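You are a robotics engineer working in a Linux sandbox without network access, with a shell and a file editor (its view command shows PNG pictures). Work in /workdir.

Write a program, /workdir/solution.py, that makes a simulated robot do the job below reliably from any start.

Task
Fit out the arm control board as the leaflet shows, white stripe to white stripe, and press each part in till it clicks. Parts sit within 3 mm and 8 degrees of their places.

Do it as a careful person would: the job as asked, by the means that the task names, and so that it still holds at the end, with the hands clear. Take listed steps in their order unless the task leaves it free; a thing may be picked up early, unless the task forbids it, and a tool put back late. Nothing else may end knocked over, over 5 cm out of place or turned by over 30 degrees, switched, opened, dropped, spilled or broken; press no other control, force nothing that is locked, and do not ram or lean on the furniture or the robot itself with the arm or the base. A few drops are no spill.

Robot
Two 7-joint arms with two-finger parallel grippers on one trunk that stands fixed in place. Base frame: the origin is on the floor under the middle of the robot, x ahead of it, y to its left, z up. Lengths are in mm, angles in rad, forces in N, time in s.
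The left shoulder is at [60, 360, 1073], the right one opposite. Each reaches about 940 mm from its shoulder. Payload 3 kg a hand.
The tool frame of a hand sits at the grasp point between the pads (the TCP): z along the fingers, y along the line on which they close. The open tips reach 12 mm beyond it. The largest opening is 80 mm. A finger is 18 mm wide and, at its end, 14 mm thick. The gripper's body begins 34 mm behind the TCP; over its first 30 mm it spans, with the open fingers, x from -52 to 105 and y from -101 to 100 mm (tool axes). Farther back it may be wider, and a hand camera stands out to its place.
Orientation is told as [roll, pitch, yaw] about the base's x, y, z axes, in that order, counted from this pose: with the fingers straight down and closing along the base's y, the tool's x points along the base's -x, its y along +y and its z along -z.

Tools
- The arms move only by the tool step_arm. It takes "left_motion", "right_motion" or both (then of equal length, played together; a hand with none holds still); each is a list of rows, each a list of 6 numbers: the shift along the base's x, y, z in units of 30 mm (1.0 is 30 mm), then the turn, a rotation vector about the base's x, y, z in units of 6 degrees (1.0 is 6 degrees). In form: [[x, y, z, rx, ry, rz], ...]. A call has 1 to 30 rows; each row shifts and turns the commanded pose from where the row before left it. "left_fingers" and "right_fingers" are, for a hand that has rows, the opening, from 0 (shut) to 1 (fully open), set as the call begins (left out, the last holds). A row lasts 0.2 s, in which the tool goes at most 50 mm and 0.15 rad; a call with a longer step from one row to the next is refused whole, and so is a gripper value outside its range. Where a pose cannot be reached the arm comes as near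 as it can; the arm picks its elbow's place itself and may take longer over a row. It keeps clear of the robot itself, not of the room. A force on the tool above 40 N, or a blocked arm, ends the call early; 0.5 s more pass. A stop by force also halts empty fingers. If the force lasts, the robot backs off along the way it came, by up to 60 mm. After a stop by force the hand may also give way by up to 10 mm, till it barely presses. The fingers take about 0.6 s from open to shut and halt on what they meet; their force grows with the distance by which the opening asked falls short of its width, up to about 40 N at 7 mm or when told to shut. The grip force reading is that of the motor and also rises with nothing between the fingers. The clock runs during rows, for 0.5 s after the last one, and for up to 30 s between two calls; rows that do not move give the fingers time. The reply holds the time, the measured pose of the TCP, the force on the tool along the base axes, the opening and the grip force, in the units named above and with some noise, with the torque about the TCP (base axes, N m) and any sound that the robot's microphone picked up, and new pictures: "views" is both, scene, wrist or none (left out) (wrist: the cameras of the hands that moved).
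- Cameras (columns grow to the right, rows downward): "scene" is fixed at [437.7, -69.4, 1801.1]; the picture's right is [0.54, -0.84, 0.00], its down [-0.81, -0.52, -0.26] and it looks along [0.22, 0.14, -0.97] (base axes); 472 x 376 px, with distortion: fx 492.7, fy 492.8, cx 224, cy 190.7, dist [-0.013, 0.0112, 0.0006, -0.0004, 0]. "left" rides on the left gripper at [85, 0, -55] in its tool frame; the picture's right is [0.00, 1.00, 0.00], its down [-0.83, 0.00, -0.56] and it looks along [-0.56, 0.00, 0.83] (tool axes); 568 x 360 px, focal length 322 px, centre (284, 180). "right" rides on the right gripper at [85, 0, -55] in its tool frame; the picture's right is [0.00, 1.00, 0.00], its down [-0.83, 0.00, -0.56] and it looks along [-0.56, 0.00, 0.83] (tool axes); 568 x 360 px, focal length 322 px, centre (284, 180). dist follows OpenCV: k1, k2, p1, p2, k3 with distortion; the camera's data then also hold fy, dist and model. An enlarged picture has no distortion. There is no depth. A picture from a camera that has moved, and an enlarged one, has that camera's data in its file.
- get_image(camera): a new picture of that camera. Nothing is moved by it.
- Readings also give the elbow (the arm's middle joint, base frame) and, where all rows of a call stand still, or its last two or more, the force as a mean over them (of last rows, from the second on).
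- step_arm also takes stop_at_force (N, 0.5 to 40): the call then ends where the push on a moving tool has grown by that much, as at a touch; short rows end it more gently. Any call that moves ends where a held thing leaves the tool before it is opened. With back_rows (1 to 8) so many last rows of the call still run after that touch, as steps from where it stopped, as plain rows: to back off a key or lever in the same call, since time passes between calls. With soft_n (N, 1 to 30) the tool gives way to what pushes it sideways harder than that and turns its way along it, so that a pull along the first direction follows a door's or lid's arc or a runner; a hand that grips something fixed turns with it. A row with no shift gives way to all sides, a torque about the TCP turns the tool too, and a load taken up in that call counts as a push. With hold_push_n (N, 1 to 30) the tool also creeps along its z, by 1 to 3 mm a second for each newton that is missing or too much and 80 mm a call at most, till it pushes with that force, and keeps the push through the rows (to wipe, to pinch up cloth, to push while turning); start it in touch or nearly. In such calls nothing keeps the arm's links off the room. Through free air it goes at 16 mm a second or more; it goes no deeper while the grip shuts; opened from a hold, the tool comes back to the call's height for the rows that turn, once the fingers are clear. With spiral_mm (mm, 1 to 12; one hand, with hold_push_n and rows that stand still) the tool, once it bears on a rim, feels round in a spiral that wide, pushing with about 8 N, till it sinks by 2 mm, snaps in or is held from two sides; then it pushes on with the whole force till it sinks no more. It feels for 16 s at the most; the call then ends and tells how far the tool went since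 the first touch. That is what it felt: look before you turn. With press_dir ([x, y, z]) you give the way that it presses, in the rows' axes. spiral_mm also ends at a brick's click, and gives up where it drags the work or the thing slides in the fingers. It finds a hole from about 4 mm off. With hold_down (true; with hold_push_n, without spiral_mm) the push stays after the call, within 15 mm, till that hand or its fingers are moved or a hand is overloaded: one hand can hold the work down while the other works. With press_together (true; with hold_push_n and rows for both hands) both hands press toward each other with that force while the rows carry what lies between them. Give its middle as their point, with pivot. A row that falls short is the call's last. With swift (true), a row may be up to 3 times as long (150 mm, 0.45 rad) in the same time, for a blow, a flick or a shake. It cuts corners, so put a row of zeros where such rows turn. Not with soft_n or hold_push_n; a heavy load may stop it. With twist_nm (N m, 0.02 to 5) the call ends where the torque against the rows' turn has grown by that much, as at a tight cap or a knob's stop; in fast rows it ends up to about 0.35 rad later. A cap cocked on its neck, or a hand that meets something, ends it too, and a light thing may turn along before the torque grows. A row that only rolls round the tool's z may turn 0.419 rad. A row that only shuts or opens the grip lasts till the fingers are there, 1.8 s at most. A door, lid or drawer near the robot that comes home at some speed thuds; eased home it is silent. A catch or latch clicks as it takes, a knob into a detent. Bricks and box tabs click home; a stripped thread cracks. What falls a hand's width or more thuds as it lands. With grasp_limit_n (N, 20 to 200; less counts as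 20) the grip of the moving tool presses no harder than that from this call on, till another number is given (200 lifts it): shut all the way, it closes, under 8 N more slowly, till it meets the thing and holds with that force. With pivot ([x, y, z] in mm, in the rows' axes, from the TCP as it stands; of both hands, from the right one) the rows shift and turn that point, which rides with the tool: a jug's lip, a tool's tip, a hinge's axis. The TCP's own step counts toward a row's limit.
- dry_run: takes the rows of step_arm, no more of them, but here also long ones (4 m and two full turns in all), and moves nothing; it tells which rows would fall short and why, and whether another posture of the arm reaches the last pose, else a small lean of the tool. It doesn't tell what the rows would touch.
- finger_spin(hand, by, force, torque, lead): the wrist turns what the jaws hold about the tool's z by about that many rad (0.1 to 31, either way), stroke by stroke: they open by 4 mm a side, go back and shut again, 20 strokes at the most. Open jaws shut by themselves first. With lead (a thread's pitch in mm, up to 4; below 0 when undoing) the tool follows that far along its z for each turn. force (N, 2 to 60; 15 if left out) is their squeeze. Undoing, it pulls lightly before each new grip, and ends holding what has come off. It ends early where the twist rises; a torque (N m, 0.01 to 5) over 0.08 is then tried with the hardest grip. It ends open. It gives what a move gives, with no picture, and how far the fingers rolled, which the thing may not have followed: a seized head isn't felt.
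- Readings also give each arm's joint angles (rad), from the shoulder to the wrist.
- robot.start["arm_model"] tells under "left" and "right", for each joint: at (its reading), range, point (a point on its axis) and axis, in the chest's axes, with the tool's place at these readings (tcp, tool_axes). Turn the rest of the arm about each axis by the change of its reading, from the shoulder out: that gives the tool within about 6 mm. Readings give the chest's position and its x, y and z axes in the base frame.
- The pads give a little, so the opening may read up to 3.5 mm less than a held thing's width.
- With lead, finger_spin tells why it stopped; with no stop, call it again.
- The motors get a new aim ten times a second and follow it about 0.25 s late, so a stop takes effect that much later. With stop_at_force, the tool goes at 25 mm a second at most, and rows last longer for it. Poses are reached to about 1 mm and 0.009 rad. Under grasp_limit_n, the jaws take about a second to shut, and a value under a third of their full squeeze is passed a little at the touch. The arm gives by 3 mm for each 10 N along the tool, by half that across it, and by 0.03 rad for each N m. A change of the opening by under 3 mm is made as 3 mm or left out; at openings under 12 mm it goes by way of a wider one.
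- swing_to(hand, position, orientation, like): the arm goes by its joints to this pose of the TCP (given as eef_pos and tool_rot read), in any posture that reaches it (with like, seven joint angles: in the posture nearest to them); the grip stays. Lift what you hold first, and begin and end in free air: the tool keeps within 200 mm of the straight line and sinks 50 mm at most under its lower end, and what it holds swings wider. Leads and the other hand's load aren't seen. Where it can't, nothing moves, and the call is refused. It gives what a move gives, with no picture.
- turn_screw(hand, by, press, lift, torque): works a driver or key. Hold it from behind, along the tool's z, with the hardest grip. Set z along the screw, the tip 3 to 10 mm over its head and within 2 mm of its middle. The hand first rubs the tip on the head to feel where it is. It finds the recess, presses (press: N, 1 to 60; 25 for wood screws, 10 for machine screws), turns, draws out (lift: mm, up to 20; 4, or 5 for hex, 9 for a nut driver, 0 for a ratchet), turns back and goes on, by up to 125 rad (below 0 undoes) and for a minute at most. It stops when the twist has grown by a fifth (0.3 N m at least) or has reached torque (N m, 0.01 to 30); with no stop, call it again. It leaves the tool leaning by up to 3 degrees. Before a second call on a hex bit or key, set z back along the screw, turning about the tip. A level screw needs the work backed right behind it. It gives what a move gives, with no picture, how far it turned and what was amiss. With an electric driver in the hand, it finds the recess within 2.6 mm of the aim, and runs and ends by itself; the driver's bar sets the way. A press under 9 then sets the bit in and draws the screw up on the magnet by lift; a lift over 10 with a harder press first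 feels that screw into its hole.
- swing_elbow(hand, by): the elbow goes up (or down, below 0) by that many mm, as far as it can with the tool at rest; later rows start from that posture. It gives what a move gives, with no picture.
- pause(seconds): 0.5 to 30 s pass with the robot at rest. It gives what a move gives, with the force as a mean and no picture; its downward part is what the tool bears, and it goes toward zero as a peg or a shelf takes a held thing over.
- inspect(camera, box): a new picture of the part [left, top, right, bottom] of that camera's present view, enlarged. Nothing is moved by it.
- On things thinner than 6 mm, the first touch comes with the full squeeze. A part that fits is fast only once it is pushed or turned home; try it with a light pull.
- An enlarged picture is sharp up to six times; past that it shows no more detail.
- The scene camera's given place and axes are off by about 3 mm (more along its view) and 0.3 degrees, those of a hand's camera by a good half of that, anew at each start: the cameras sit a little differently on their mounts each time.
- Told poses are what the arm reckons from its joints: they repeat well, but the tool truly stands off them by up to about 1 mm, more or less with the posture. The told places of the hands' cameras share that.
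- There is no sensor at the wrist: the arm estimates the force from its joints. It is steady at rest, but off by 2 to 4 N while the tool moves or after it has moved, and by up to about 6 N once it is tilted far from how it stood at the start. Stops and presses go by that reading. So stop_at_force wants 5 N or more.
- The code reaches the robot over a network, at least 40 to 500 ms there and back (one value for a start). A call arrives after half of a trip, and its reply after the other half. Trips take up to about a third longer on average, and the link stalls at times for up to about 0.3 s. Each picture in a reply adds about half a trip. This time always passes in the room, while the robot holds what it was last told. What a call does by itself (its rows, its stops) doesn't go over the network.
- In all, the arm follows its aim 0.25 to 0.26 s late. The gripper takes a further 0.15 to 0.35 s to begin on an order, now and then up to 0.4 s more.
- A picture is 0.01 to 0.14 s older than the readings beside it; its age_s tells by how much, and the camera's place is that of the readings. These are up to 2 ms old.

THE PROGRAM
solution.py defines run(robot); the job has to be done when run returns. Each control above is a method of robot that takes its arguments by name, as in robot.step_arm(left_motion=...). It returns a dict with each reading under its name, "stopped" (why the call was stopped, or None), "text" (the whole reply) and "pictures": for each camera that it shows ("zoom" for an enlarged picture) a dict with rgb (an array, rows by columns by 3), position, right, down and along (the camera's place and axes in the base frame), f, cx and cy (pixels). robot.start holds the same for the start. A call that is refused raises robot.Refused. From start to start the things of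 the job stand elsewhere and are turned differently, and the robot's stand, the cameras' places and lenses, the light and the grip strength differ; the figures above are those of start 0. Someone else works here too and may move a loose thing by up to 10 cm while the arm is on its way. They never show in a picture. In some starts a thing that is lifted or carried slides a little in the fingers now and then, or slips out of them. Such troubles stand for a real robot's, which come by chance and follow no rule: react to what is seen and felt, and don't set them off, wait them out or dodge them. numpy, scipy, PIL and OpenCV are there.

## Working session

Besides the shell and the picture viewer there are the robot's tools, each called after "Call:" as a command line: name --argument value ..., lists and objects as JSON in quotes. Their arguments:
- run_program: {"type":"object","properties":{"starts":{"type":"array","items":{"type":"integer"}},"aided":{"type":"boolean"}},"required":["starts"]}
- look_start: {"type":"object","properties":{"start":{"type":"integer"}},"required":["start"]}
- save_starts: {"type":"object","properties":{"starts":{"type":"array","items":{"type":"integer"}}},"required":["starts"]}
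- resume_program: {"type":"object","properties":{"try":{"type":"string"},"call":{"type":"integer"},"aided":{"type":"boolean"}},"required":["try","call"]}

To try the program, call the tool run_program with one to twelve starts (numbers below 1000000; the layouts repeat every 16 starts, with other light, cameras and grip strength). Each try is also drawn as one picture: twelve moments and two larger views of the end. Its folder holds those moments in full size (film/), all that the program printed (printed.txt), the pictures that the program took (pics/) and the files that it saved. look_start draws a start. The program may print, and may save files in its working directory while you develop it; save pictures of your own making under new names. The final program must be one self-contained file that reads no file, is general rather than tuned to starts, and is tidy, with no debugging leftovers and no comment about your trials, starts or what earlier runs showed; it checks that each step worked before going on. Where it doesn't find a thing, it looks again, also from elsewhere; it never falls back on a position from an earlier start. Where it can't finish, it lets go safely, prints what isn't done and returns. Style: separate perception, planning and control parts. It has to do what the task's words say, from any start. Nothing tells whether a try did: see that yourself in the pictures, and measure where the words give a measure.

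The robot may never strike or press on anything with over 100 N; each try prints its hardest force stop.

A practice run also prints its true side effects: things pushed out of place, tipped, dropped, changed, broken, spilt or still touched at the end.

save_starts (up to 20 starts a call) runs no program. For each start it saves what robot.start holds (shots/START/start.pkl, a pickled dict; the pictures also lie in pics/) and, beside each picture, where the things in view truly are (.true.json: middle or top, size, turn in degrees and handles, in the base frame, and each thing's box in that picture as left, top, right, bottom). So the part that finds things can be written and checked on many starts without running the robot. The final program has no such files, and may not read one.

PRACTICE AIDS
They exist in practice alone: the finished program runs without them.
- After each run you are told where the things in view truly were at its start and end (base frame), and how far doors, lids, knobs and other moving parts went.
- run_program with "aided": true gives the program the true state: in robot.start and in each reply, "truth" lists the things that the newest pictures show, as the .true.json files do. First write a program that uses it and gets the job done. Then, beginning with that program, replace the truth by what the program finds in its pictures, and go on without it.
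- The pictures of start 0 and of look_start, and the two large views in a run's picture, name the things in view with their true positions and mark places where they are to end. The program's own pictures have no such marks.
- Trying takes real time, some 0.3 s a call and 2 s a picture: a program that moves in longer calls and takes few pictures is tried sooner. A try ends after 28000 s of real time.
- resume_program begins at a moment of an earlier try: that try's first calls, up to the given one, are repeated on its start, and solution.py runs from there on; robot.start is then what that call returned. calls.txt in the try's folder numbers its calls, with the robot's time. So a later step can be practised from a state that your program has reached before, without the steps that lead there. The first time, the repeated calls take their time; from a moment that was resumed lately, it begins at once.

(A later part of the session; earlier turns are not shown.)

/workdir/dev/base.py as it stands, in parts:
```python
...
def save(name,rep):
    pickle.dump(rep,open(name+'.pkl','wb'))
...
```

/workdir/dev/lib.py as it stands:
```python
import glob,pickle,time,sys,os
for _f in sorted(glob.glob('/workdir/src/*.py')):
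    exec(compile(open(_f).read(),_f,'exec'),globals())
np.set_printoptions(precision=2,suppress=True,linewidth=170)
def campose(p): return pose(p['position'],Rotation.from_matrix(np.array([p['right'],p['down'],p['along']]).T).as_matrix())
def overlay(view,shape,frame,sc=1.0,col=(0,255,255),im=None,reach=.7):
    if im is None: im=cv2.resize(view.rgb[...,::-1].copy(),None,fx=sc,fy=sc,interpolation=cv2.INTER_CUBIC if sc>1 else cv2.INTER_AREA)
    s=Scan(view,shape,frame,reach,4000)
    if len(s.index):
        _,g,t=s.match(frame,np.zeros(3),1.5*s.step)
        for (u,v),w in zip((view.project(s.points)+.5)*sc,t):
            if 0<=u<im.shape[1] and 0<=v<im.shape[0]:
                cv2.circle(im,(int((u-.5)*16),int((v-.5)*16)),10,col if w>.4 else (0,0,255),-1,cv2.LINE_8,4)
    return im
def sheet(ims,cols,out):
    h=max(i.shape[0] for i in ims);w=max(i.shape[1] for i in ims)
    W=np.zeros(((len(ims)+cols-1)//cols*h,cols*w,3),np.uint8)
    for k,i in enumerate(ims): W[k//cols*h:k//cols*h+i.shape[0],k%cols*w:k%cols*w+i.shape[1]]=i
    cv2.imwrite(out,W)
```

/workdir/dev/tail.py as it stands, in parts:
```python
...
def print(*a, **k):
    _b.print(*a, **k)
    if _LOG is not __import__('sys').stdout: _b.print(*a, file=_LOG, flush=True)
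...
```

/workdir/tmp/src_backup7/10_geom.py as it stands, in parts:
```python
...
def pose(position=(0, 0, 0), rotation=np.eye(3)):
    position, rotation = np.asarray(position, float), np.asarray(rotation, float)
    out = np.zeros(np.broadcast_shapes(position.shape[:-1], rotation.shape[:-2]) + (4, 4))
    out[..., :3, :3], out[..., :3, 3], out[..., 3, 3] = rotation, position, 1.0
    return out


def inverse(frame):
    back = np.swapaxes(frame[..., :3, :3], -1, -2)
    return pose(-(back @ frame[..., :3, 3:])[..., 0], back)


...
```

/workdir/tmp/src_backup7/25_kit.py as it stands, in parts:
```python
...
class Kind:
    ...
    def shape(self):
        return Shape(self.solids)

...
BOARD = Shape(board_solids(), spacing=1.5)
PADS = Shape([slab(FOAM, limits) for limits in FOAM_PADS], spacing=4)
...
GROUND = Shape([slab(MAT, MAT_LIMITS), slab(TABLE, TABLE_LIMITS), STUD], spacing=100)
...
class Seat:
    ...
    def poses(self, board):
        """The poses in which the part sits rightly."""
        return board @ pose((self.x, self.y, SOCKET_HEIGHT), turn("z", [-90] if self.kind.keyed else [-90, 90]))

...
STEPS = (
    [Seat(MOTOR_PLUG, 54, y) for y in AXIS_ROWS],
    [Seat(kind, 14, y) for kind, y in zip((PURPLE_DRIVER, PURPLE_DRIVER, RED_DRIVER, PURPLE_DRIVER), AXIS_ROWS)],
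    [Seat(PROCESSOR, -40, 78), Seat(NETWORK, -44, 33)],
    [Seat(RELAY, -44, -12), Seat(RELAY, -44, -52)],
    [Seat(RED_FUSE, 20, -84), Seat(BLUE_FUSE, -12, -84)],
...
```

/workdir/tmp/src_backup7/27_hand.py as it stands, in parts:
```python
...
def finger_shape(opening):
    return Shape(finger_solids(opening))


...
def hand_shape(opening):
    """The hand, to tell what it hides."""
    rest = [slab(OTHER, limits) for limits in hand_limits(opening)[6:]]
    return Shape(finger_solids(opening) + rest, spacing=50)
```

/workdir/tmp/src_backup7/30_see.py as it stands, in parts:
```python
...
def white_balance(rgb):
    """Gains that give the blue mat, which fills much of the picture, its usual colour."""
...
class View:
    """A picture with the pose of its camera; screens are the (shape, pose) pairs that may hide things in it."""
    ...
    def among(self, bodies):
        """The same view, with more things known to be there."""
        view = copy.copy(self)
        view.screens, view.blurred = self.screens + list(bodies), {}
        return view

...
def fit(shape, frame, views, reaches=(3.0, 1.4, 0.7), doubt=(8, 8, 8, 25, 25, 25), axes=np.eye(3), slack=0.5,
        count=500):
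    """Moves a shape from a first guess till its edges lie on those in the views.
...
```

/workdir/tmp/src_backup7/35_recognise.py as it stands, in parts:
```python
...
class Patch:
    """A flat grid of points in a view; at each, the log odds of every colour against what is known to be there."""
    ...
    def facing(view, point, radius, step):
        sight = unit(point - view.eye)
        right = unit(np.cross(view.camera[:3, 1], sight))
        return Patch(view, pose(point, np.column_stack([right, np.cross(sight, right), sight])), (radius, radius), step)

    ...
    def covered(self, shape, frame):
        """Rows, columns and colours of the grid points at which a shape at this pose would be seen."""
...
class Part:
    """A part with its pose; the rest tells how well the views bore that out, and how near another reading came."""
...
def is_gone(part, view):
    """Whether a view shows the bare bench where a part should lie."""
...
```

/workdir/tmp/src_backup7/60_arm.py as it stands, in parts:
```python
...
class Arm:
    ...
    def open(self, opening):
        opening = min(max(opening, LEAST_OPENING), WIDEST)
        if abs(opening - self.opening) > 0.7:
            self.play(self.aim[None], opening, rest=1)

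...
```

View /workdir/tmp/a.png

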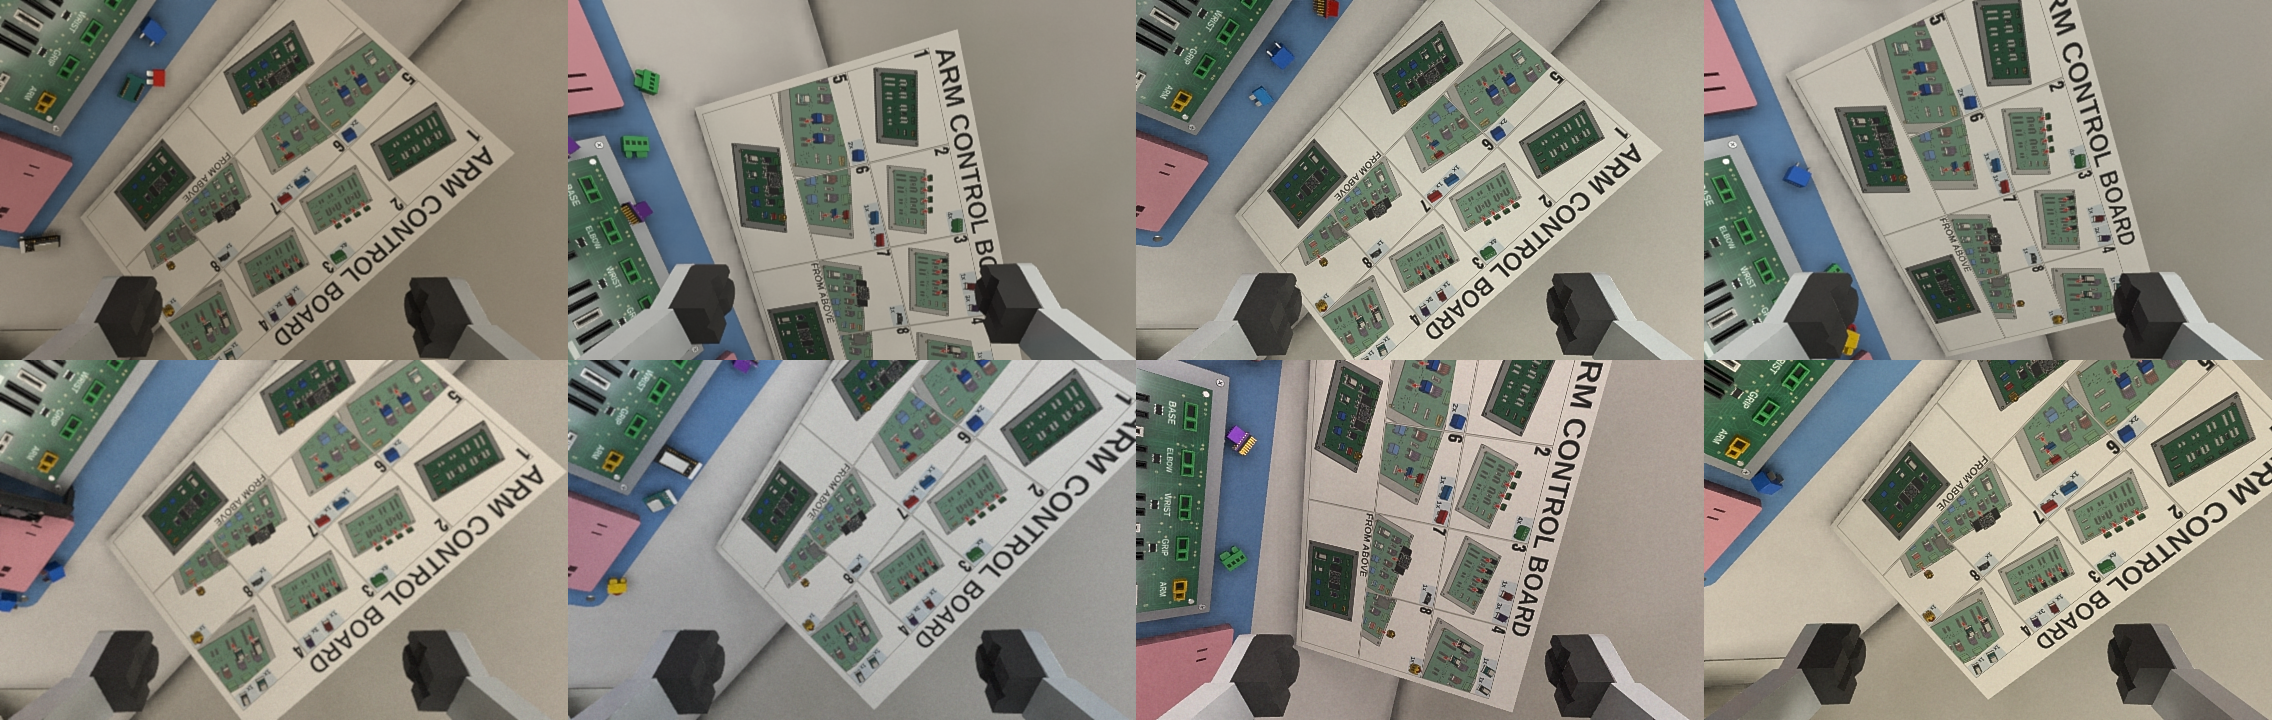

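Call:
run_program --starts '[96,97,98,99,100,101,102,103,105]'

```text
start 96: the program ran to its end; ended at 2215 s after 1138 calls; force stops 0; side effects: none; picture: runs/041_start96/film.png
truly, at the start (base frame, mm): stepper driver middle [587.0, 150.0, 750.0], turned -78.0 degrees; motor plug middle [506.0, 241.0, 747.0], turned -32.0 degrees; stepper driver middle [474.0, 180.0, 750.0], turned -15.0 degrees; motor plug middle [823.0, 209.0, 747.0], turned -44.0 degrees; stepper driver middle [797.0, 149.0, 750.0], turned 91.0 degrees; motor plug middle [671.0, 308.0, 747.0], turned -6.0 degrees; stepper driver middle [584.0, 332.0, 750.0], turned -111.0 degrees; motor plug middle [482.0, 74.0, 747.0], turned -88.0 degrees; arming plug middle [834.0, -234.0, 747.0], turned -102.0 degrees; blade fuse middle [566.0, 84.0, 744.0], turned -167.0 degrees; blade fuse middle [550.0, -71.0, 744.0], turned 11.0 degrees; plug-in relay middle [507.0, 35.0, 754.0], turned -89.0 degrees; plug-in relay middle [531.0, 135.0, 750.0], turned 137.0 degrees; processor module middle [498.0, -70.0, 750.0], turned -78.0 degrees; network module middle [609.0, -256.0, 750.0], turned 100.0 degrees; cooling fan middle [490.0, 330.0, 762.0], turned 156.0 degrees
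truly, at the end (base frame, mm): stepper driver middle [709.0, -7.0, 774.0], turned -90.0 degrees; motor plug middle [749.0, 34.0, 773.0], turned -90.0 degrees; stepper driver middle [709.0, 113.0, 774.0], turned -90.0 degrees; motor plug middle [749.0, -6.0, 773.0], turned -90.0 degrees; stepper driver middle [709.0, 33.0, 774.0], turned -90.0 degrees; motor plug middle [749.0, 74.0, 773.0], turned -90.0 degrees; stepper driver middle [709.0, 73.0, 774.0], turned -90.0 degrees; motor plug middle [749.0, 113.0, 773.0], turned -90.0 degrees; arming plug middle [749.0, -49.0, 778.0], turned -90.0 degrees; blade fuse middle [715.0, -48.0, 772.0], turned 90.0 degrees; blade fuse middle [683.0, -48.0, 772.0], turned 90.0 degrees; plug-in relay middle [651.0, -17.0, 774.0], turned 90.0 degrees; plug-in relay middle [651.0, 23.0, 773.0], turned 90.0 degrees; processor module middle [655.0, 113.0, 770.0], turned -90.0 degrees; network module middle [651.0, 68.0, 771.0], turned -90.0 degrees; cooling fan middle [709.0, 53.0, 783.0], turned 90.0 degrees
processor module at (-40, 78) on the board: the part did not click

start 97: the program ran to its end; ended at 1917 s after 1102 calls; force stops 0; side effects: none; picture: runs/041_start97/film.png
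truly, at the start (base frame, mm): stepper driver middle [567.0, 124.0, 750.0], turned -144.0 degrees; motor plug middle [809.0, 308.0, 747.0], turned -37.0 degrees; stepper driver middle [505.0, 219.0, 750.0], turned 26.0 degrees; motor plug middle [508.0, 312.0, 747.0], turned 39.0 degrees; stepper driver middle [798.0, 148.0, 753.0], turned 15.0 degrees; motor plug middle [584.0, -38.0, 747.0], turned -139.0 degrees; stepper driver middle [513.0, -50.0, 750.0], turned -169.0 degrees; motor plug middle [762.0, 326.0, 747.0], turned 13.0 degrees; arming plug middle [703.0, -252.0, 747.0], turned -127.0 degrees; blade fuse middle [616.0, -237.0, 744.0], turned -170.0 degrees; blade fuse middle [614.0, 62.0, 752.0], turned 7.0 degrees; plug-in relay middle [767.0, -262.0, 750.0], turned 162.0 degrees; plug-in relay middle [781.0, -31.0, 758.0], turned -149.0 degrees; processor module middle [491.0, 132.0, 750.0], turned -62.0 degrees; network module middle [723.0, 170.0, 752.0], turned -82.0 degrees; cooling fan middle [672.0, 327.0, 763.0], turned 164.0 degrees
truly, at the end (base frame, mm): stepper driver middle [709.0, 113.0, 774.0], turned -90.0 degrees; motor plug middle [749.0, 73.0, 773.0], turned -90.0 degrees; stepper driver middle [709.0, 73.0, 774.0], turned -90.0 degrees; motor plug middle [749.0, 113.0, 773.0], turned -90.0 degrees; stepper driver middle [709.0, 33.0, 774.0], turned -90.0 degrees; motor plug middle [749.0, -7.0, 773.0], turned -90.0 degrees; stepper driver middle [709.0, -7.0, 774.0], turned -90.0 degrees; motor plug middle [749.0, 33.0, 773.0], turned -90.0 degrees; arming plug middle [749.0, -49.0, 778.0], turned -90.0 degrees; blade fuse middle [715.0, -49.0, 772.0], turned 90.0 degrees; blade fuse middle [683.0, -49.0, 772.0], turned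 90.0 degrees; plug-in relay middle [651.0, 23.0, 773.0], turned 90.0 degrees; plug-in relay middle [651.0, -17.0, 773.0], turned 89.0 degrees; processor module middle [655.0, 113.0, 771.0], turned -90.0 degrees; network module middle [651.0, 68.0, 771.0], turned -90.0 degrees; cooling fan middle [709.0, 53.0, 783.0], turned 90.0 degrees
15 A fuse at (-12, -84) on the board: the 15 A fuse slipped from the fingers

start 98: the program ran to its end; ended at 1657 s after 1030 calls; force stops 0; side effects: none; picture: runs/041_start98/film.png
truly, at the start (base frame, mm): stepper driver middle [400.0, 222.0, 750.0], turned -10.0 degrees; motor plug middle [617.0, 373.0, 745.0], turned -175.0 degrees; stepper driver middle [504.0, 318.0, 750.0], turned -82.0 degrees; motor plug middle [393.0, 303.0, 747.0], turned -174.0 degrees; stepper driver middle [662.0, 171.0, 752.0], turned 94.0 degrees; motor plug middle [382.0, 77.0, 747.0], turned -128.0 degrees; stepper driver middle [568.0, 329.0, 750.0], turned -19.0 degrees; motor plug middle [642.0, 308.0, 747.0], turned 4.0 degrees; arming plug middle [587.0, -95.0, 751.0], turned 47.0 degrees; blade fuse middle [476.0, 105.0, 744.0], turned -73.0 degrees; blade fuse middle [396.0, -199.0, 744.0], turned 32.0 degrees; plug-in relay middle [570.0, -244.0, 750.0], turned 32.0 degrees; plug-in relay middle [509.0, 4.0, 758.0], turned 99.0 degrees; processor module middle [720.0, -16.0, 750.0], turned -154.0 degrees; network module middle [466.0, -63.0, 750.0], turned 43.0 degrees; cooling fan middle [375.0, -102.0, 762.0], turned -120.0 degrees
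truly, at the end (base frame, mm): stepper driver middle [609.0, 113.0, 774.0], turned -90.0 degrees; motor plug middle [649.0, 113.0, 773.0], turned -90.0 degrees; stepper driver middle [609.0, -7.0, 774.0], turned -90.0 degrees; motor plug middle [649.0, -7.0, 773.0], turned -90.0 degrees; stepper driver middle [609.0, 33.0, 774.0], turned -90.0 degrees; motor plug middle [649.0, 74.0, 773.0], turned -90.0 degrees; stepper driver middle [609.0, 73.0, 774.0], turned -90.0 degrees; motor plug middle [649.0, 34.0, 773.0], turned -90.0 degrees; arming plug middle [649.0, -48.0, 778.0], turned -90.0 degrees; blade fuse middle [615.0, -48.0, 772.0], turned 90.0 degrees; blade fuse middle [583.0, -48.0, 772.0], turned 90.0 degrees; plug-in relay middle [551.0, -17.0, 774.0], turned 90.0 degrees; plug-in relay middle [551.0, 23.0, 773.0], turned 90.0 degrees; processor module middle [555.0, 113.0, 770.0], turned -90.0 degrees; network module middle [551.0, 68.0, 770.0], turned -90.0 degrees; cooling fan middle [609.0, 53.0, 783.0], turned -90.0 degrees

start 99: the program ran to its end; ended at 1796 s after 1142 calls; force stops 1, the hardest at 40 N; side effects: none; picture: runs/041_start99/film.png
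truly, at the start (base frame, mm): stepper driver middle [377.0, -58.0, 750.0], turned 107.0 degrees; motor plug middle [596.0, 163.0, 751.0], turned 0.0 degrees; stepper driver middle [442.0, -26.0, 753.0], turned -170.0 degrees; motor plug middle [460.0, 68.0, 755.0], turned 180.0 degrees; stepper driver middle [328.0, 145.0, 750.0], turned 173.0 degrees; motor plug middle [651.0, 326.0, 747.0], turned -55.0 degrees; stepper driver middle [604.0, 315.0, 750.0], turned -103.0 degrees; motor plug middle [398.0, 311.0, 747.0], turned 33.0 degrees; arming plug middle [348.0, -187.0, 747.0], turned -25.0 degrees; blade fuse middle [524.0, -85.0, 752.0], turned 151.0 degrees; blade fuse middle [422.0, 19.0, 744.0], turned -51.0 degrees; plug-in relay middle [574.0, -96.0, 754.0], turned 148.0 degrees; plug-in relay middle [397.0, 108.0, 750.0], turned -52.0 degrees; processor module middle [590.0, -267.0, 750.0], turned -170.0 degrees; network module middle [477.0, -264.0, 750.0], turned -118.0 degrees; cooling fan middle [467.0, 137.0, 766.0], turned -118.0 degrees
truly, at the end (base frame, mm): stepper driver middle [559.0, 113.0, 774.0], turned -90.0 degrees; motor plug middle [599.0, 113.0, 773.0], turned -90.0 degrees; stepper driver middle [559.0, 73.0, 774.0], turned -90.0 degrees; motor plug middle [599.0, -7.0, 773.0], turned -90.0 degrees; stepper driver middle [559.0, 33.0, 774.0], turned -90.0 degrees; motor plug middle [599.0, 73.0, 773.0], turned -90.0 degrees; stepper driver middle [559.0, -7.0, 774.0], turned -90.0 degrees; motor plug middle [599.0, 33.0, 773.0], turned -90.0 degrees; arming plug middle [599.0, -49.0, 778.0], turned -90.0 degrees; blade fuse middle [565.0, -49.0, 772.0], turned 90.0 degrees; blade fuse middle [533.0, -49.0, 772.0], turned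 90.0 degrees; plug-in relay middle [501.0, -17.0, 773.0], turned 90.0 degrees; plug-in relay middle [501.0, 23.0, 773.0], turned 90.0 degrees; processor module middle [505.0, 113.0, 771.0], turned -90.0 degrees; network module middle [501.0, 68.0, 770.0], turned -90.0 degrees; cooling fan middle [559.0, 53.0, 783.0], turned 90.0 degrees
purple stepper driver at (14, 38) on the board: the arm was stopped on its way
purple stepper driver at (14, 38) on the board: the purple stepper driver slipped from the fingers

start 100: the program ran to its end; ended at 2202 s after 1163 calls; force stops 0; side effects: none; picture: runs/041_start100/film.png
truly, at the start (base frame, mm): stepper driver middle [748.0, 14.0, 750.0], turned 36.0 degrees; motor plug middle [771.0, 120.0, 747.0], turned -106.0 degrees; stepper driver middle [558.0, -56.0, 756.0], turned 23.0 degrees; motor plug middle [726.0, 112.0, 752.0], turned -23.0 degrees; stepper driver middle [542.0, -101.0, 750.0], turned 153.0 degrees; motor plug middle [735.0, 264.0, 747.0], turned 142.0 degrees; stepper driver middle [428.0, -59.0, 750.0], turned -147.0 degrees; motor plug middle [535.0, 28.0, 747.0], turned -95.0 degrees; arming plug middle [753.0, -124.0, 747.0], turned -20.0 degrees; blade fuse middle [510.0, -130.0, 744.0], turned -78.0 degrees; blade fuse middle [437.0, -255.0, 744.0], turned 79.0 degrees; plug-in relay middle [472.0, -128.0, 750.0], turned 161.0 degrees; plug-in relay middle [728.0, -70.0, 758.0], turned -80.0 degrees; processor module middle [630.0, -322.0, 749.0], turned -31.0 degrees; network module middle [589.0, 120.0, 752.0], turned 75.0 degrees; cooling fan middle [446.0, 88.0, 762.0], turned 167.0 degrees
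truly, at the end (base frame, mm): stepper driver middle [659.0, -57.0, 774.0], turned -90.0 degrees; motor plug middle [699.0, 64.0, 773.0], turned -90.0 degrees; stepper driver middle [659.0, 63.0, 774.0], turned -90.0 degrees; motor plug middle [699.0, -56.0, 773.0], turned -90.0 degrees; stepper driver middle [659.0, -17.0, 774.0], turned -90.0 degrees; motor plug middle [699.0, -16.0, 773.0], turned -90.0 degrees; stepper driver middle [659.0, 23.0, 774.0], turned -90.0 degrees; motor plug middle [699.0, 24.0, 773.0], turned -90.0 degrees; arming plug middle [699.0, -99.0, 778.0], turned -90.0 degrees; blade fuse middle [665.0, -98.0, 772.0], turned 90.0 degrees; blade fuse middle [633.0, -99.0, 772.0], turned 90.0 degrees; plug-in relay middle [601.0, -27.0, 774.0], turned 90.0 degrees; plug-in relay middle [601.0, -67.0, 773.0], turned 90.0 degrees; processor module middle [605.0, 63.0, 770.0], turned -90.0 degrees; network module middle [601.0, 18.0, 771.0], turned -90.0 degrees; cooling fan middle [659.0, 3.0, 783.0], turned 90.0 degrees
purple stepper driver at (14, 78) on the board: the arm was stopped on its way
purple stepper driver at (14, 78) on the board: the purple stepper driver slipped from the fingers
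arming plug at (54, -84) on the board: the part could not be made out in the hand
arming plug at (54, -84) on the board: the arming plug slipped from the fingers
Not done: a motor plug has left its socket

start 101: the program ran to its end; ended at 2160 s after 1239 calls; force stops 0; side effects: none; picture: runs/041_start101/film.png
truly, at the start (base frame, mm): stepper driver middle [751.0, 391.0, 749.0], turned 146.0 degrees; motor plug middle [638.0, 360.0, 747.0], turned -156.0 degrees; stepper driver middle [575.0, 13.0, 750.0], turned -160.0 degrees; motor plug middle [839.0, 337.0, 746.0], turned 11.0 degrees; stepper driver middle [576.0, 175.0, 750.0], turned -178.0 degrees; motor plug middle [478.0, 121.0, 747.0], turned -28.0 degrees; stepper driver middle [482.0, 198.0, 750.0], turned 81.0 degrees; motor plug middle [486.0, 346.0, 747.0], turned 125.0 degrees; arming plug middle [788.0, 11.0, 752.0], turned 154.0 degrees; blade fuse middle [544.0, -30.0, 744.0], turned -154.0 degrees; blade fuse middle [476.0, -91.0, 744.0], turned -41.0 degrees; plug-in relay middle [792.0, 206.0, 752.0], turned -64.0 degrees; plug-in relay middle [704.0, -202.0, 750.0], turned 162.0 degrees; processor module middle [512.0, -167.0, 754.0], turned 137.0 degrees; network module middle [654.0, -189.0, 753.0], turned -13.0 degrees; cooling fan middle [535.0, 85.0, 770.0], turned -90.0 degrees
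truly, at the end (base frame, mm): stepper driver middle [709.0, 43.0, 774.0], turned -90.0 degrees; motor plug middle [749.0, 43.0, 773.0], turned -90.0 degrees; stepper driver middle [709.0, 123.0, 774.0], turned -90.0 degrees; motor plug middle [749.0, 123.0, 773.0], turned -90.0 degrees; stepper driver middle [709.0, 83.0, 774.0], turned -90.0 degrees; motor plug middle [749.0, 83.0, 773.0], turned -90.0 degrees; stepper driver middle [709.0, 163.0, 774.0], turned -90.0 degrees; motor plug middle [749.0, 163.0, 773.0], turned -90.0 degrees; arming plug middle [749.0, 1.0, 778.0], turned -90.0 degrees; blade fuse middle [715.0, 1.0, 772.0], turned 90.0 degrees; blade fuse middle [683.0, 1.0, 772.0], turned 90.0 degrees; plug-in relay middle [651.0, 33.0, 773.0], turned 90.0 degrees; plug-in relay middle [651.0, 73.0, 773.0], turned 90.0 degrees; processor module middle [655.0, 163.0, 771.0], turned -90.0 degrees; network module middle [651.0, 118.0, 770.0], turned -91.0 degrees; cooling fan middle [709.0, 103.0, 783.0], turned -90.0 degrees
motor plug at (54, -2) on the board: something is in the way of the part
motor plug at (54, -2) on the board: the motor plug slipped from the fingers

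start 102: the program ran to its end; ended at 2110 s after 1124 calls; force stops 0; side effects: none; picture: runs/041_start102/film.png
truly, at the start (base frame, mm): stepper driver middle [697.0, 311.0, 750.0], turned -108.0 degrees; motor plug middle [546.0, 333.0, 747.0], turned -109.0 degrees; stepper driver middle [378.0, 304.0, 750.0], turned -119.0 degrees; motor plug middle [399.0, 247.0, 747.0], turned -65.0 degrees; stepper driver middle [501.0, 9.0, 754.0], turned 165.0 degrees; motor plug middle [465.0, -61.0, 747.0], turned 100.0 degrees; stepper driver middle [636.0, 340.0, 749.0], turned 33.0 degrees; motor plug middle [465.0, 130.0, 747.0], turned -160.0 degrees; arming plug middle [601.0, -94.0, 752.0], turned -98.0 degrees; blade fuse middle [706.0, 36.0, 744.0], turned -68.0 degrees; blade fuse middle [421.0, 143.0, 744.0], turned -45.0 degrees; plug-in relay middle [527.0, -93.0, 756.0], turned 19.0 degrees; plug-in relay middle [692.0, -244.0, 750.0], turned 24.0 degrees; processor module middle [479.0, -261.0, 750.0], turned -167.0 degrees; network module middle [401.0, -9.0, 750.0], turned 93.0 degrees; cooling fan middle [679.0, 158.0, 763.0], turned -18.0 degrees
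truly, at the end (base frame, mm): stepper driver middle [609.0, 113.0, 774.0], turned -90.0 degrees; motor plug middle [649.0, 74.0, 773.0], turned -90.0 degrees; stepper driver middle [609.0, 73.0, 774.0], turned -90.0 degrees; motor plug middle [649.0, -7.0, 773.0], turned -90.0 degrees; stepper driver middle [609.0, 33.0, 774.0], turned -90.0 degrees; motor plug middle [649.0, 114.0, 773.0], turned -90.0 degrees; stepper driver middle [609.0, -7.0, 774.0], turned -90.0 degrees; motor plug middle [649.0, 33.0, 773.0], turned -90.0 degrees; arming plug middle [649.0, -48.0, 778.0], turned -90.0 degrees; blade fuse middle [615.0, -49.0, 772.0], turned -90.0 degrees; blade fuse middle [583.0, -49.0, 772.0], turned 90.0 degrees; plug-in relay middle [551.0, 23.0, 773.0], turned 90.0 degrees; plug-in relay middle [551.0, -17.0, 773.0], turned -90.0 degrees; processor module middle [555.0, 113.0, 771.0], turned -90.0 degrees; network module middle [551.0, 68.0, 771.0], turned -92.0 degrees; cooling fan middle [609.0, 53.0, 783.0], turned 90.0 degrees
purple stepper driver at (14, 38) on the board: the arm was stopped on its way
purple stepper driver at (14, 38) on the board: the purple stepper driver slipped from the fingers

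start 103: the program ran to its end; ended at 1882 s after 1112 calls; force stops 0; side effects: none; picture: runs/041_start103/film.png
truly, at the start (base frame, mm): stepper driver middle [655.0, 215.0, 754.0], turned 88.0 degrees; motor plug middle [768.0, 345.0, 747.0], turned -64.0 degrees; stepper driver middle [452.0, 262.0, 750.0], turned -61.0 degrees; motor plug middle [524.0, 129.0, 747.0], turned 7.0 degrees; stepper driver middle [452.0, 185.0, 750.0], turned 76.0 degrees; motor plug middle [700.0, 217.0, 750.0], turned 180.0 degrees; stepper driver middle [597.0, 393.0, 748.0], turned 71.0 degrees; motor plug middle [561.0, 74.0, 755.0], turned -13.0 degrees; arming plug middle [588.0, -45.0, 751.0], turned -19.0 degrees; blade fuse middle [473.0, -197.0, 744.0], turned -157.0 degrees; blade fuse middle [764.0, 90.0, 744.0], turned -118.0 degrees; plug-in relay middle [542.0, 175.0, 751.0], turned 148.0 degrees; plug-in relay middle [687.0, -218.0, 749.0], turned 104.0 degrees; processor module middle [483.0, -21.0, 750.0], turned -93.0 degrees; network module middle [456.0, 32.0, 752.0], turned -169.0 degrees; cooling fan middle [432.0, -72.0, 762.0], turned 1.0 degrees
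truly, at the end (base frame, mm): stepper driver middle [659.0, 43.0, 774.0], turned -90.0 degrees; motor plug middle [699.0, 123.0, 773.0], turned -90.0 degrees; stepper driver middle [659.0, 163.0, 774.0], turned -90.0 degrees; motor plug middle [699.0, 84.0, 773.0], turned -90.0 degrees; stepper driver middle [659.0, 83.0, 774.0], turned -90.0 degrees; motor plug middle [699.0, 163.0, 773.0], turned -90.0 degrees; stepper driver middle [659.0, 123.0, 774.0], turned -90.0 degrees; motor plug middle [699.0, 43.0, 773.0], turned -90.0 degrees; arming plug middle [699.0, 2.0, 778.0], turned -90.0 degrees; blade fuse middle [665.0, 1.0, 772.0], turned 90.0 degrees; blade fuse middle [633.0, 1.0, 772.0], turned 90.0 degrees; plug-in relay middle [601.0, 73.0, 773.0], turned -90.0 degrees; plug-in relay middle [601.0, 33.0, 773.0], turned 91.0 degrees; processor module middle [605.0, 163.0, 771.0], turned -90.0 degrees; network module middle [601.0, 118.0, 771.0], turned -90.0 degrees; cooling fan middle [659.0, 103.0, 783.0], turned -90.0 degrees

start 105: the program ran to its end; ended at 2166 s after 1160 calls; force stops 0; side effects: none; picture: runs/041_start105/film.png
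truly, at the start (base frame, mm): stepper driver middle [674.0, -19.0, 758.0], turned 10.0 degrees; motor plug middle [701.0, 40.0, 747.0], turned 163.0 degrees; stepper driver middle [643.0, 53.0, 758.0], turned 22.0 degrees; motor plug middle [737.0, 102.0, 746.0], turned 61.0 degrees; stepper driver middle [409.0, 46.0, 750.0], turned 121.0 degrees; motor plug middle [380.0, 148.0, 747.0], turned -28.0 degrees; stepper driver middle [381.0, 206.0, 750.0], turned -60.0 degrees; motor plug middle [404.0, -4.0, 747.0], turned -100.0 degrees; arming plug middle [388.0, -240.0, 747.0], turned 138.0 degrees; blade fuse middle [406.0, -294.0, 744.0], turned -27.0 degrees; blade fuse middle [623.0, -193.0, 749.0], turned 101.0 degrees; plug-in relay middle [568.0, -344.0, 750.0], turned 36.0 degrees; plug-in relay middle [430.0, -177.0, 750.0], turned -15.0 degrees; processor module middle [366.0, -131.0, 750.0], turned -52.0 degrees; network module middle [478.0, -362.0, 750.0], turned 10.0 degrees; cooling fan middle [488.0, -72.0, 760.0], turned -103.0 degrees
truly, at the end (base frame, mm): stepper driver middle [609.0, -27.0, 774.0], turned -90.0 degrees; motor plug middle [649.0, -107.0, 773.0], turned -90.0 degrees; stepper driver middle [609.0, -107.0, 774.0], turned -90.0 degrees; motor plug middle [649.0, -27.0, 773.0], turned -90.0 degrees; stepper driver middle [609.0, -67.0, 774.0], turned -90.0 degrees; motor plug middle [649.0, 13.0, 773.0], turned -90.0 degrees; stepper driver middle [609.0, 13.0, 774.0], turned -90.0 degrees; motor plug middle [649.0, -67.0, 773.0], turned -90.0 degrees; arming plug middle [649.0, -149.0, 778.0], turned -90.0 degrees; blade fuse middle [615.0, -149.0, 772.0], turned 90.0 degrees; blade fuse middle [583.0, -149.0, 772.0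], turned 90.0 degrees; plug-in relay middle [551.0, -117.0, 774.0], turned -90.0 degrees; plug-in relay middle [551.0, -77.0, 773.0], turned -90.0 degrees; processor module middle [555.0, 13.0, 770.0], turned -90.0 degrees; network module middle [551.0, -32.0, 771.0], turned -90.0 degrees; cooling fan middle [609.0, -47.0, 783.0], turned 90.0 degrees
```

```bash
cd /workdir; cat > dev/ends.py <<'EOF'
import glob,os,sys
from PIL import Image, ImageDraw
runs=sorted(glob.glob(f'/workdir/runs/{sys.argv[1]}_start*'),key=lambda r:int(r.split('start')[-1]))
s=Image.new('RGB',(3*568,(len(runs)+2)//3*360))
for i,r in enumerate(runs):
    fs=sorted(glob.glob(f'{r}/pics/*.png'),key=lambda f:int(os.path.basename(f).split('_')[0]))
    im=Image.open(fs[-1]).convert('RGB').resize((568,360)); ImageDraw.Draw(im).text((2,2),r[-12:],fill=(255,255,0))
    s.paste(im,(i%3*568,i//3*360))
s.save('/workdir/tmp/a.png')
EOF
python dev/ends.py 041
```

```text
(no output)
```

View /workdir/tmp/a.png

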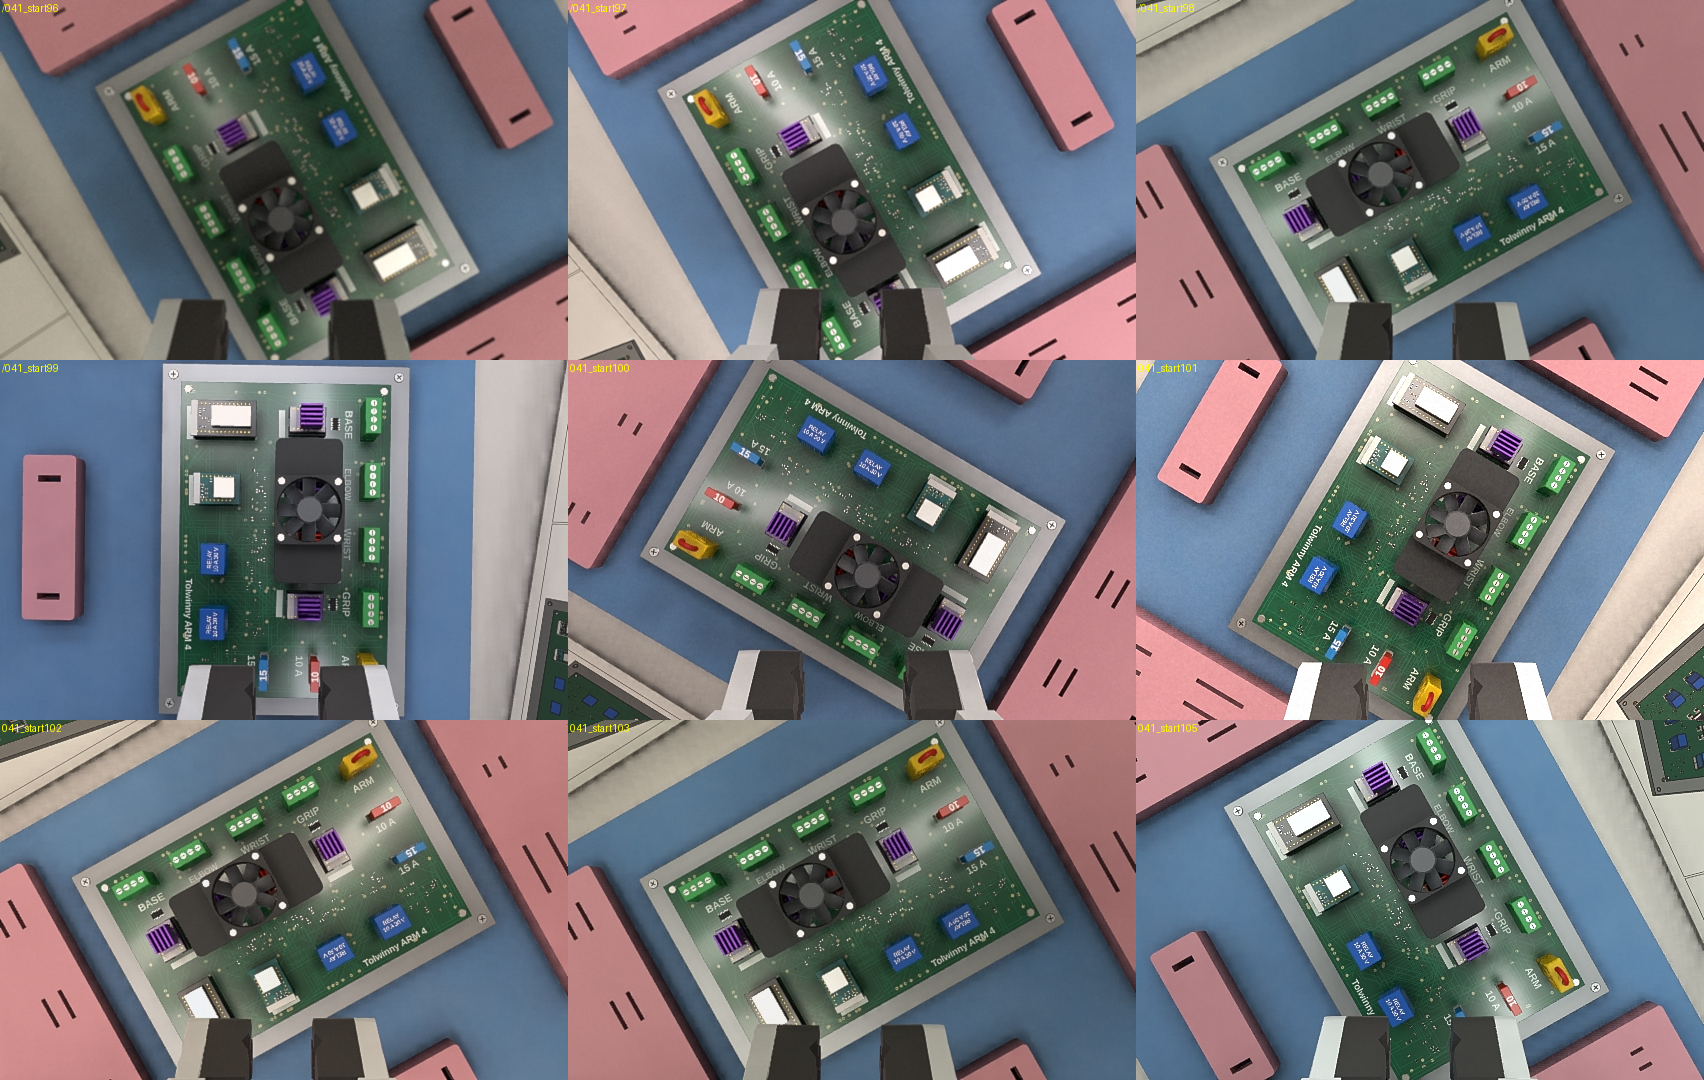

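```bash
cd /workdir/dev; cat > /tmp/t4.py <<'EOF'
from lib import *
import json
def load(f):
    d=json.load(open(f[:-4]+'.json')); d['rgb']=cv2.imread(f)[...,::-1].copy(); return d
B={96:(695,35),97:(695,35),98:(595,35),99:(545,35),100:(645,-15),101:(695,85),102:(595,35),103:(645,85),105:(595,-65)}
for n,(bx,by) in B.items():
    fs=sorted(glob.glob(f'/workdir/runs/041_start{n}/pics/*.png'),key=lambda f:int(os.path.basename(f).split('_')[0]))
    p=load(fs[-1]); cam=campose(p)
    mount=pose((85,0,-55),Rotation.from_matrix(np.array([[0,1,0],[-.83,0,-.56],[-.56,0,.83]]).T).as_matrix())
    tool=cam@inverse(mount); board=pose((bx,by,762))
    gains=white_balance(p['rgb'])
    v=View(p,cam,gains,[],[(GROUND,board)])
    board=fit(BOARD,board,[v],(6,3,1.5),(5,5,.1,.02,.02,1),slack=.1).pose
    op=max(range(12,42,2),key=lambda o:fit(finger_shape(o),tool,[v],(1.5,.8),(1,1,1,.1,.1,.1),slack=.02).support)
    v.screens=[(hand_shape(op),tool),(BOARD,board),(PADS,board)]
    parts=[Part(s.kind,s.poses(board)[0]) for st in STEPS for s in st]
    out=[]
    for q in parts:
        w=v.among([o.body for o in parts if o is not q])
        pa=Patch.facing(w,q.middle,q.kind.shape.radius+2,1.0); o=pa.odds[pa.covered(*q.body)]
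        out.append(f"{len(o)}:{o.mean() if len(o) else 0:.1f}{'!' if is_gone(q,w) else ''}")
    print(n,op,*out)
EOF
OPENBLAS_NUM_THREADS=1 PYTHONPATH=.:$PYTHONPATH python /tmp/t4.py
```

```text
96 26 305:-0.1 297:-0.1 284:-0.2 295:-0.1 386:1.8 0:0.0 0:0.0 376:1.9 951:-0.2 605:0.0 350:2.1 376:2.1 123:1.4 120:1.5 3756:0.5 272:0.2
97 12 258:-0.5 297:-0.7 287:-0.3 296:-0.2 178:-1.5! 0:0.0 0:0.0 376:1.7 949:-0.2 605:0.0 351:2.0 377:2.1 126:0.7 119:1.1 3760:0.4 275:0.0
98 16 308:-0.1 298:-0.1 286:-0.2 298:-0.2 397:1.8 0:0.0 0:0.0 377:1.8 602:-0.0 605:0.0 353:2.2 377:2.1 123:1.2 120:1.1 3760:0.4 276:0.2
99 16 306:0.0 296:-0.1 286:-0.2 294:-0.2 397:1.8 0:0.0 0:0.0 382:2.0 949:-0.2 596:0.0 357:2.1 378:1.8 111:1.0 125:1.2 3739:0.6 46:0.0
100 24 43:0.1 294:-0.1 285:-0.2 298:-0.1 397:2.1 0:0.0 0:0.0 377:1.9 952:-0.0 602:0.4 352:2.3 378:2.2 125:1.2 121:1.4 3761:0.5 272:0.3
101 24 307:-0.0 294:-0.1 284:-0.2 294:-0.1 401:1.9 0:0.0 0:0.0 375:2.4 950:0.0 605:0.1 349:2.2 375:2.2 122:1.7 119:1.8 3753:0.5 270:0.5
102 14 306:-0.2 296:-0.2 284:-0.2 296:-0.2 396:1.8 0:0.0 0:0.0 377:1.7 561:0.4 605:0.4 352:2.2 378:2.2 122:0.7 120:1.2 3761:0.4 275:0.2
103 16 304:-0.1 294:-0.1 284:-0.1 296:-0.1 397:1.9 0:0.0 0:0.0 376:1.7 544:0.0 605:0.1 352:2.3 380:2.1 122:1.2 120:1.4 3761:0.4 275:0.3
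105 14 304:-0.1 296:-0.1 284:-0.2 294:-0.1 398:1.8 0:0.0 0:0.0 376:1.9 952:-0.1 605:0.0 351:2.2 372:2.2 125:0.9 42:1.1 3755:0.4 273:0.3
```

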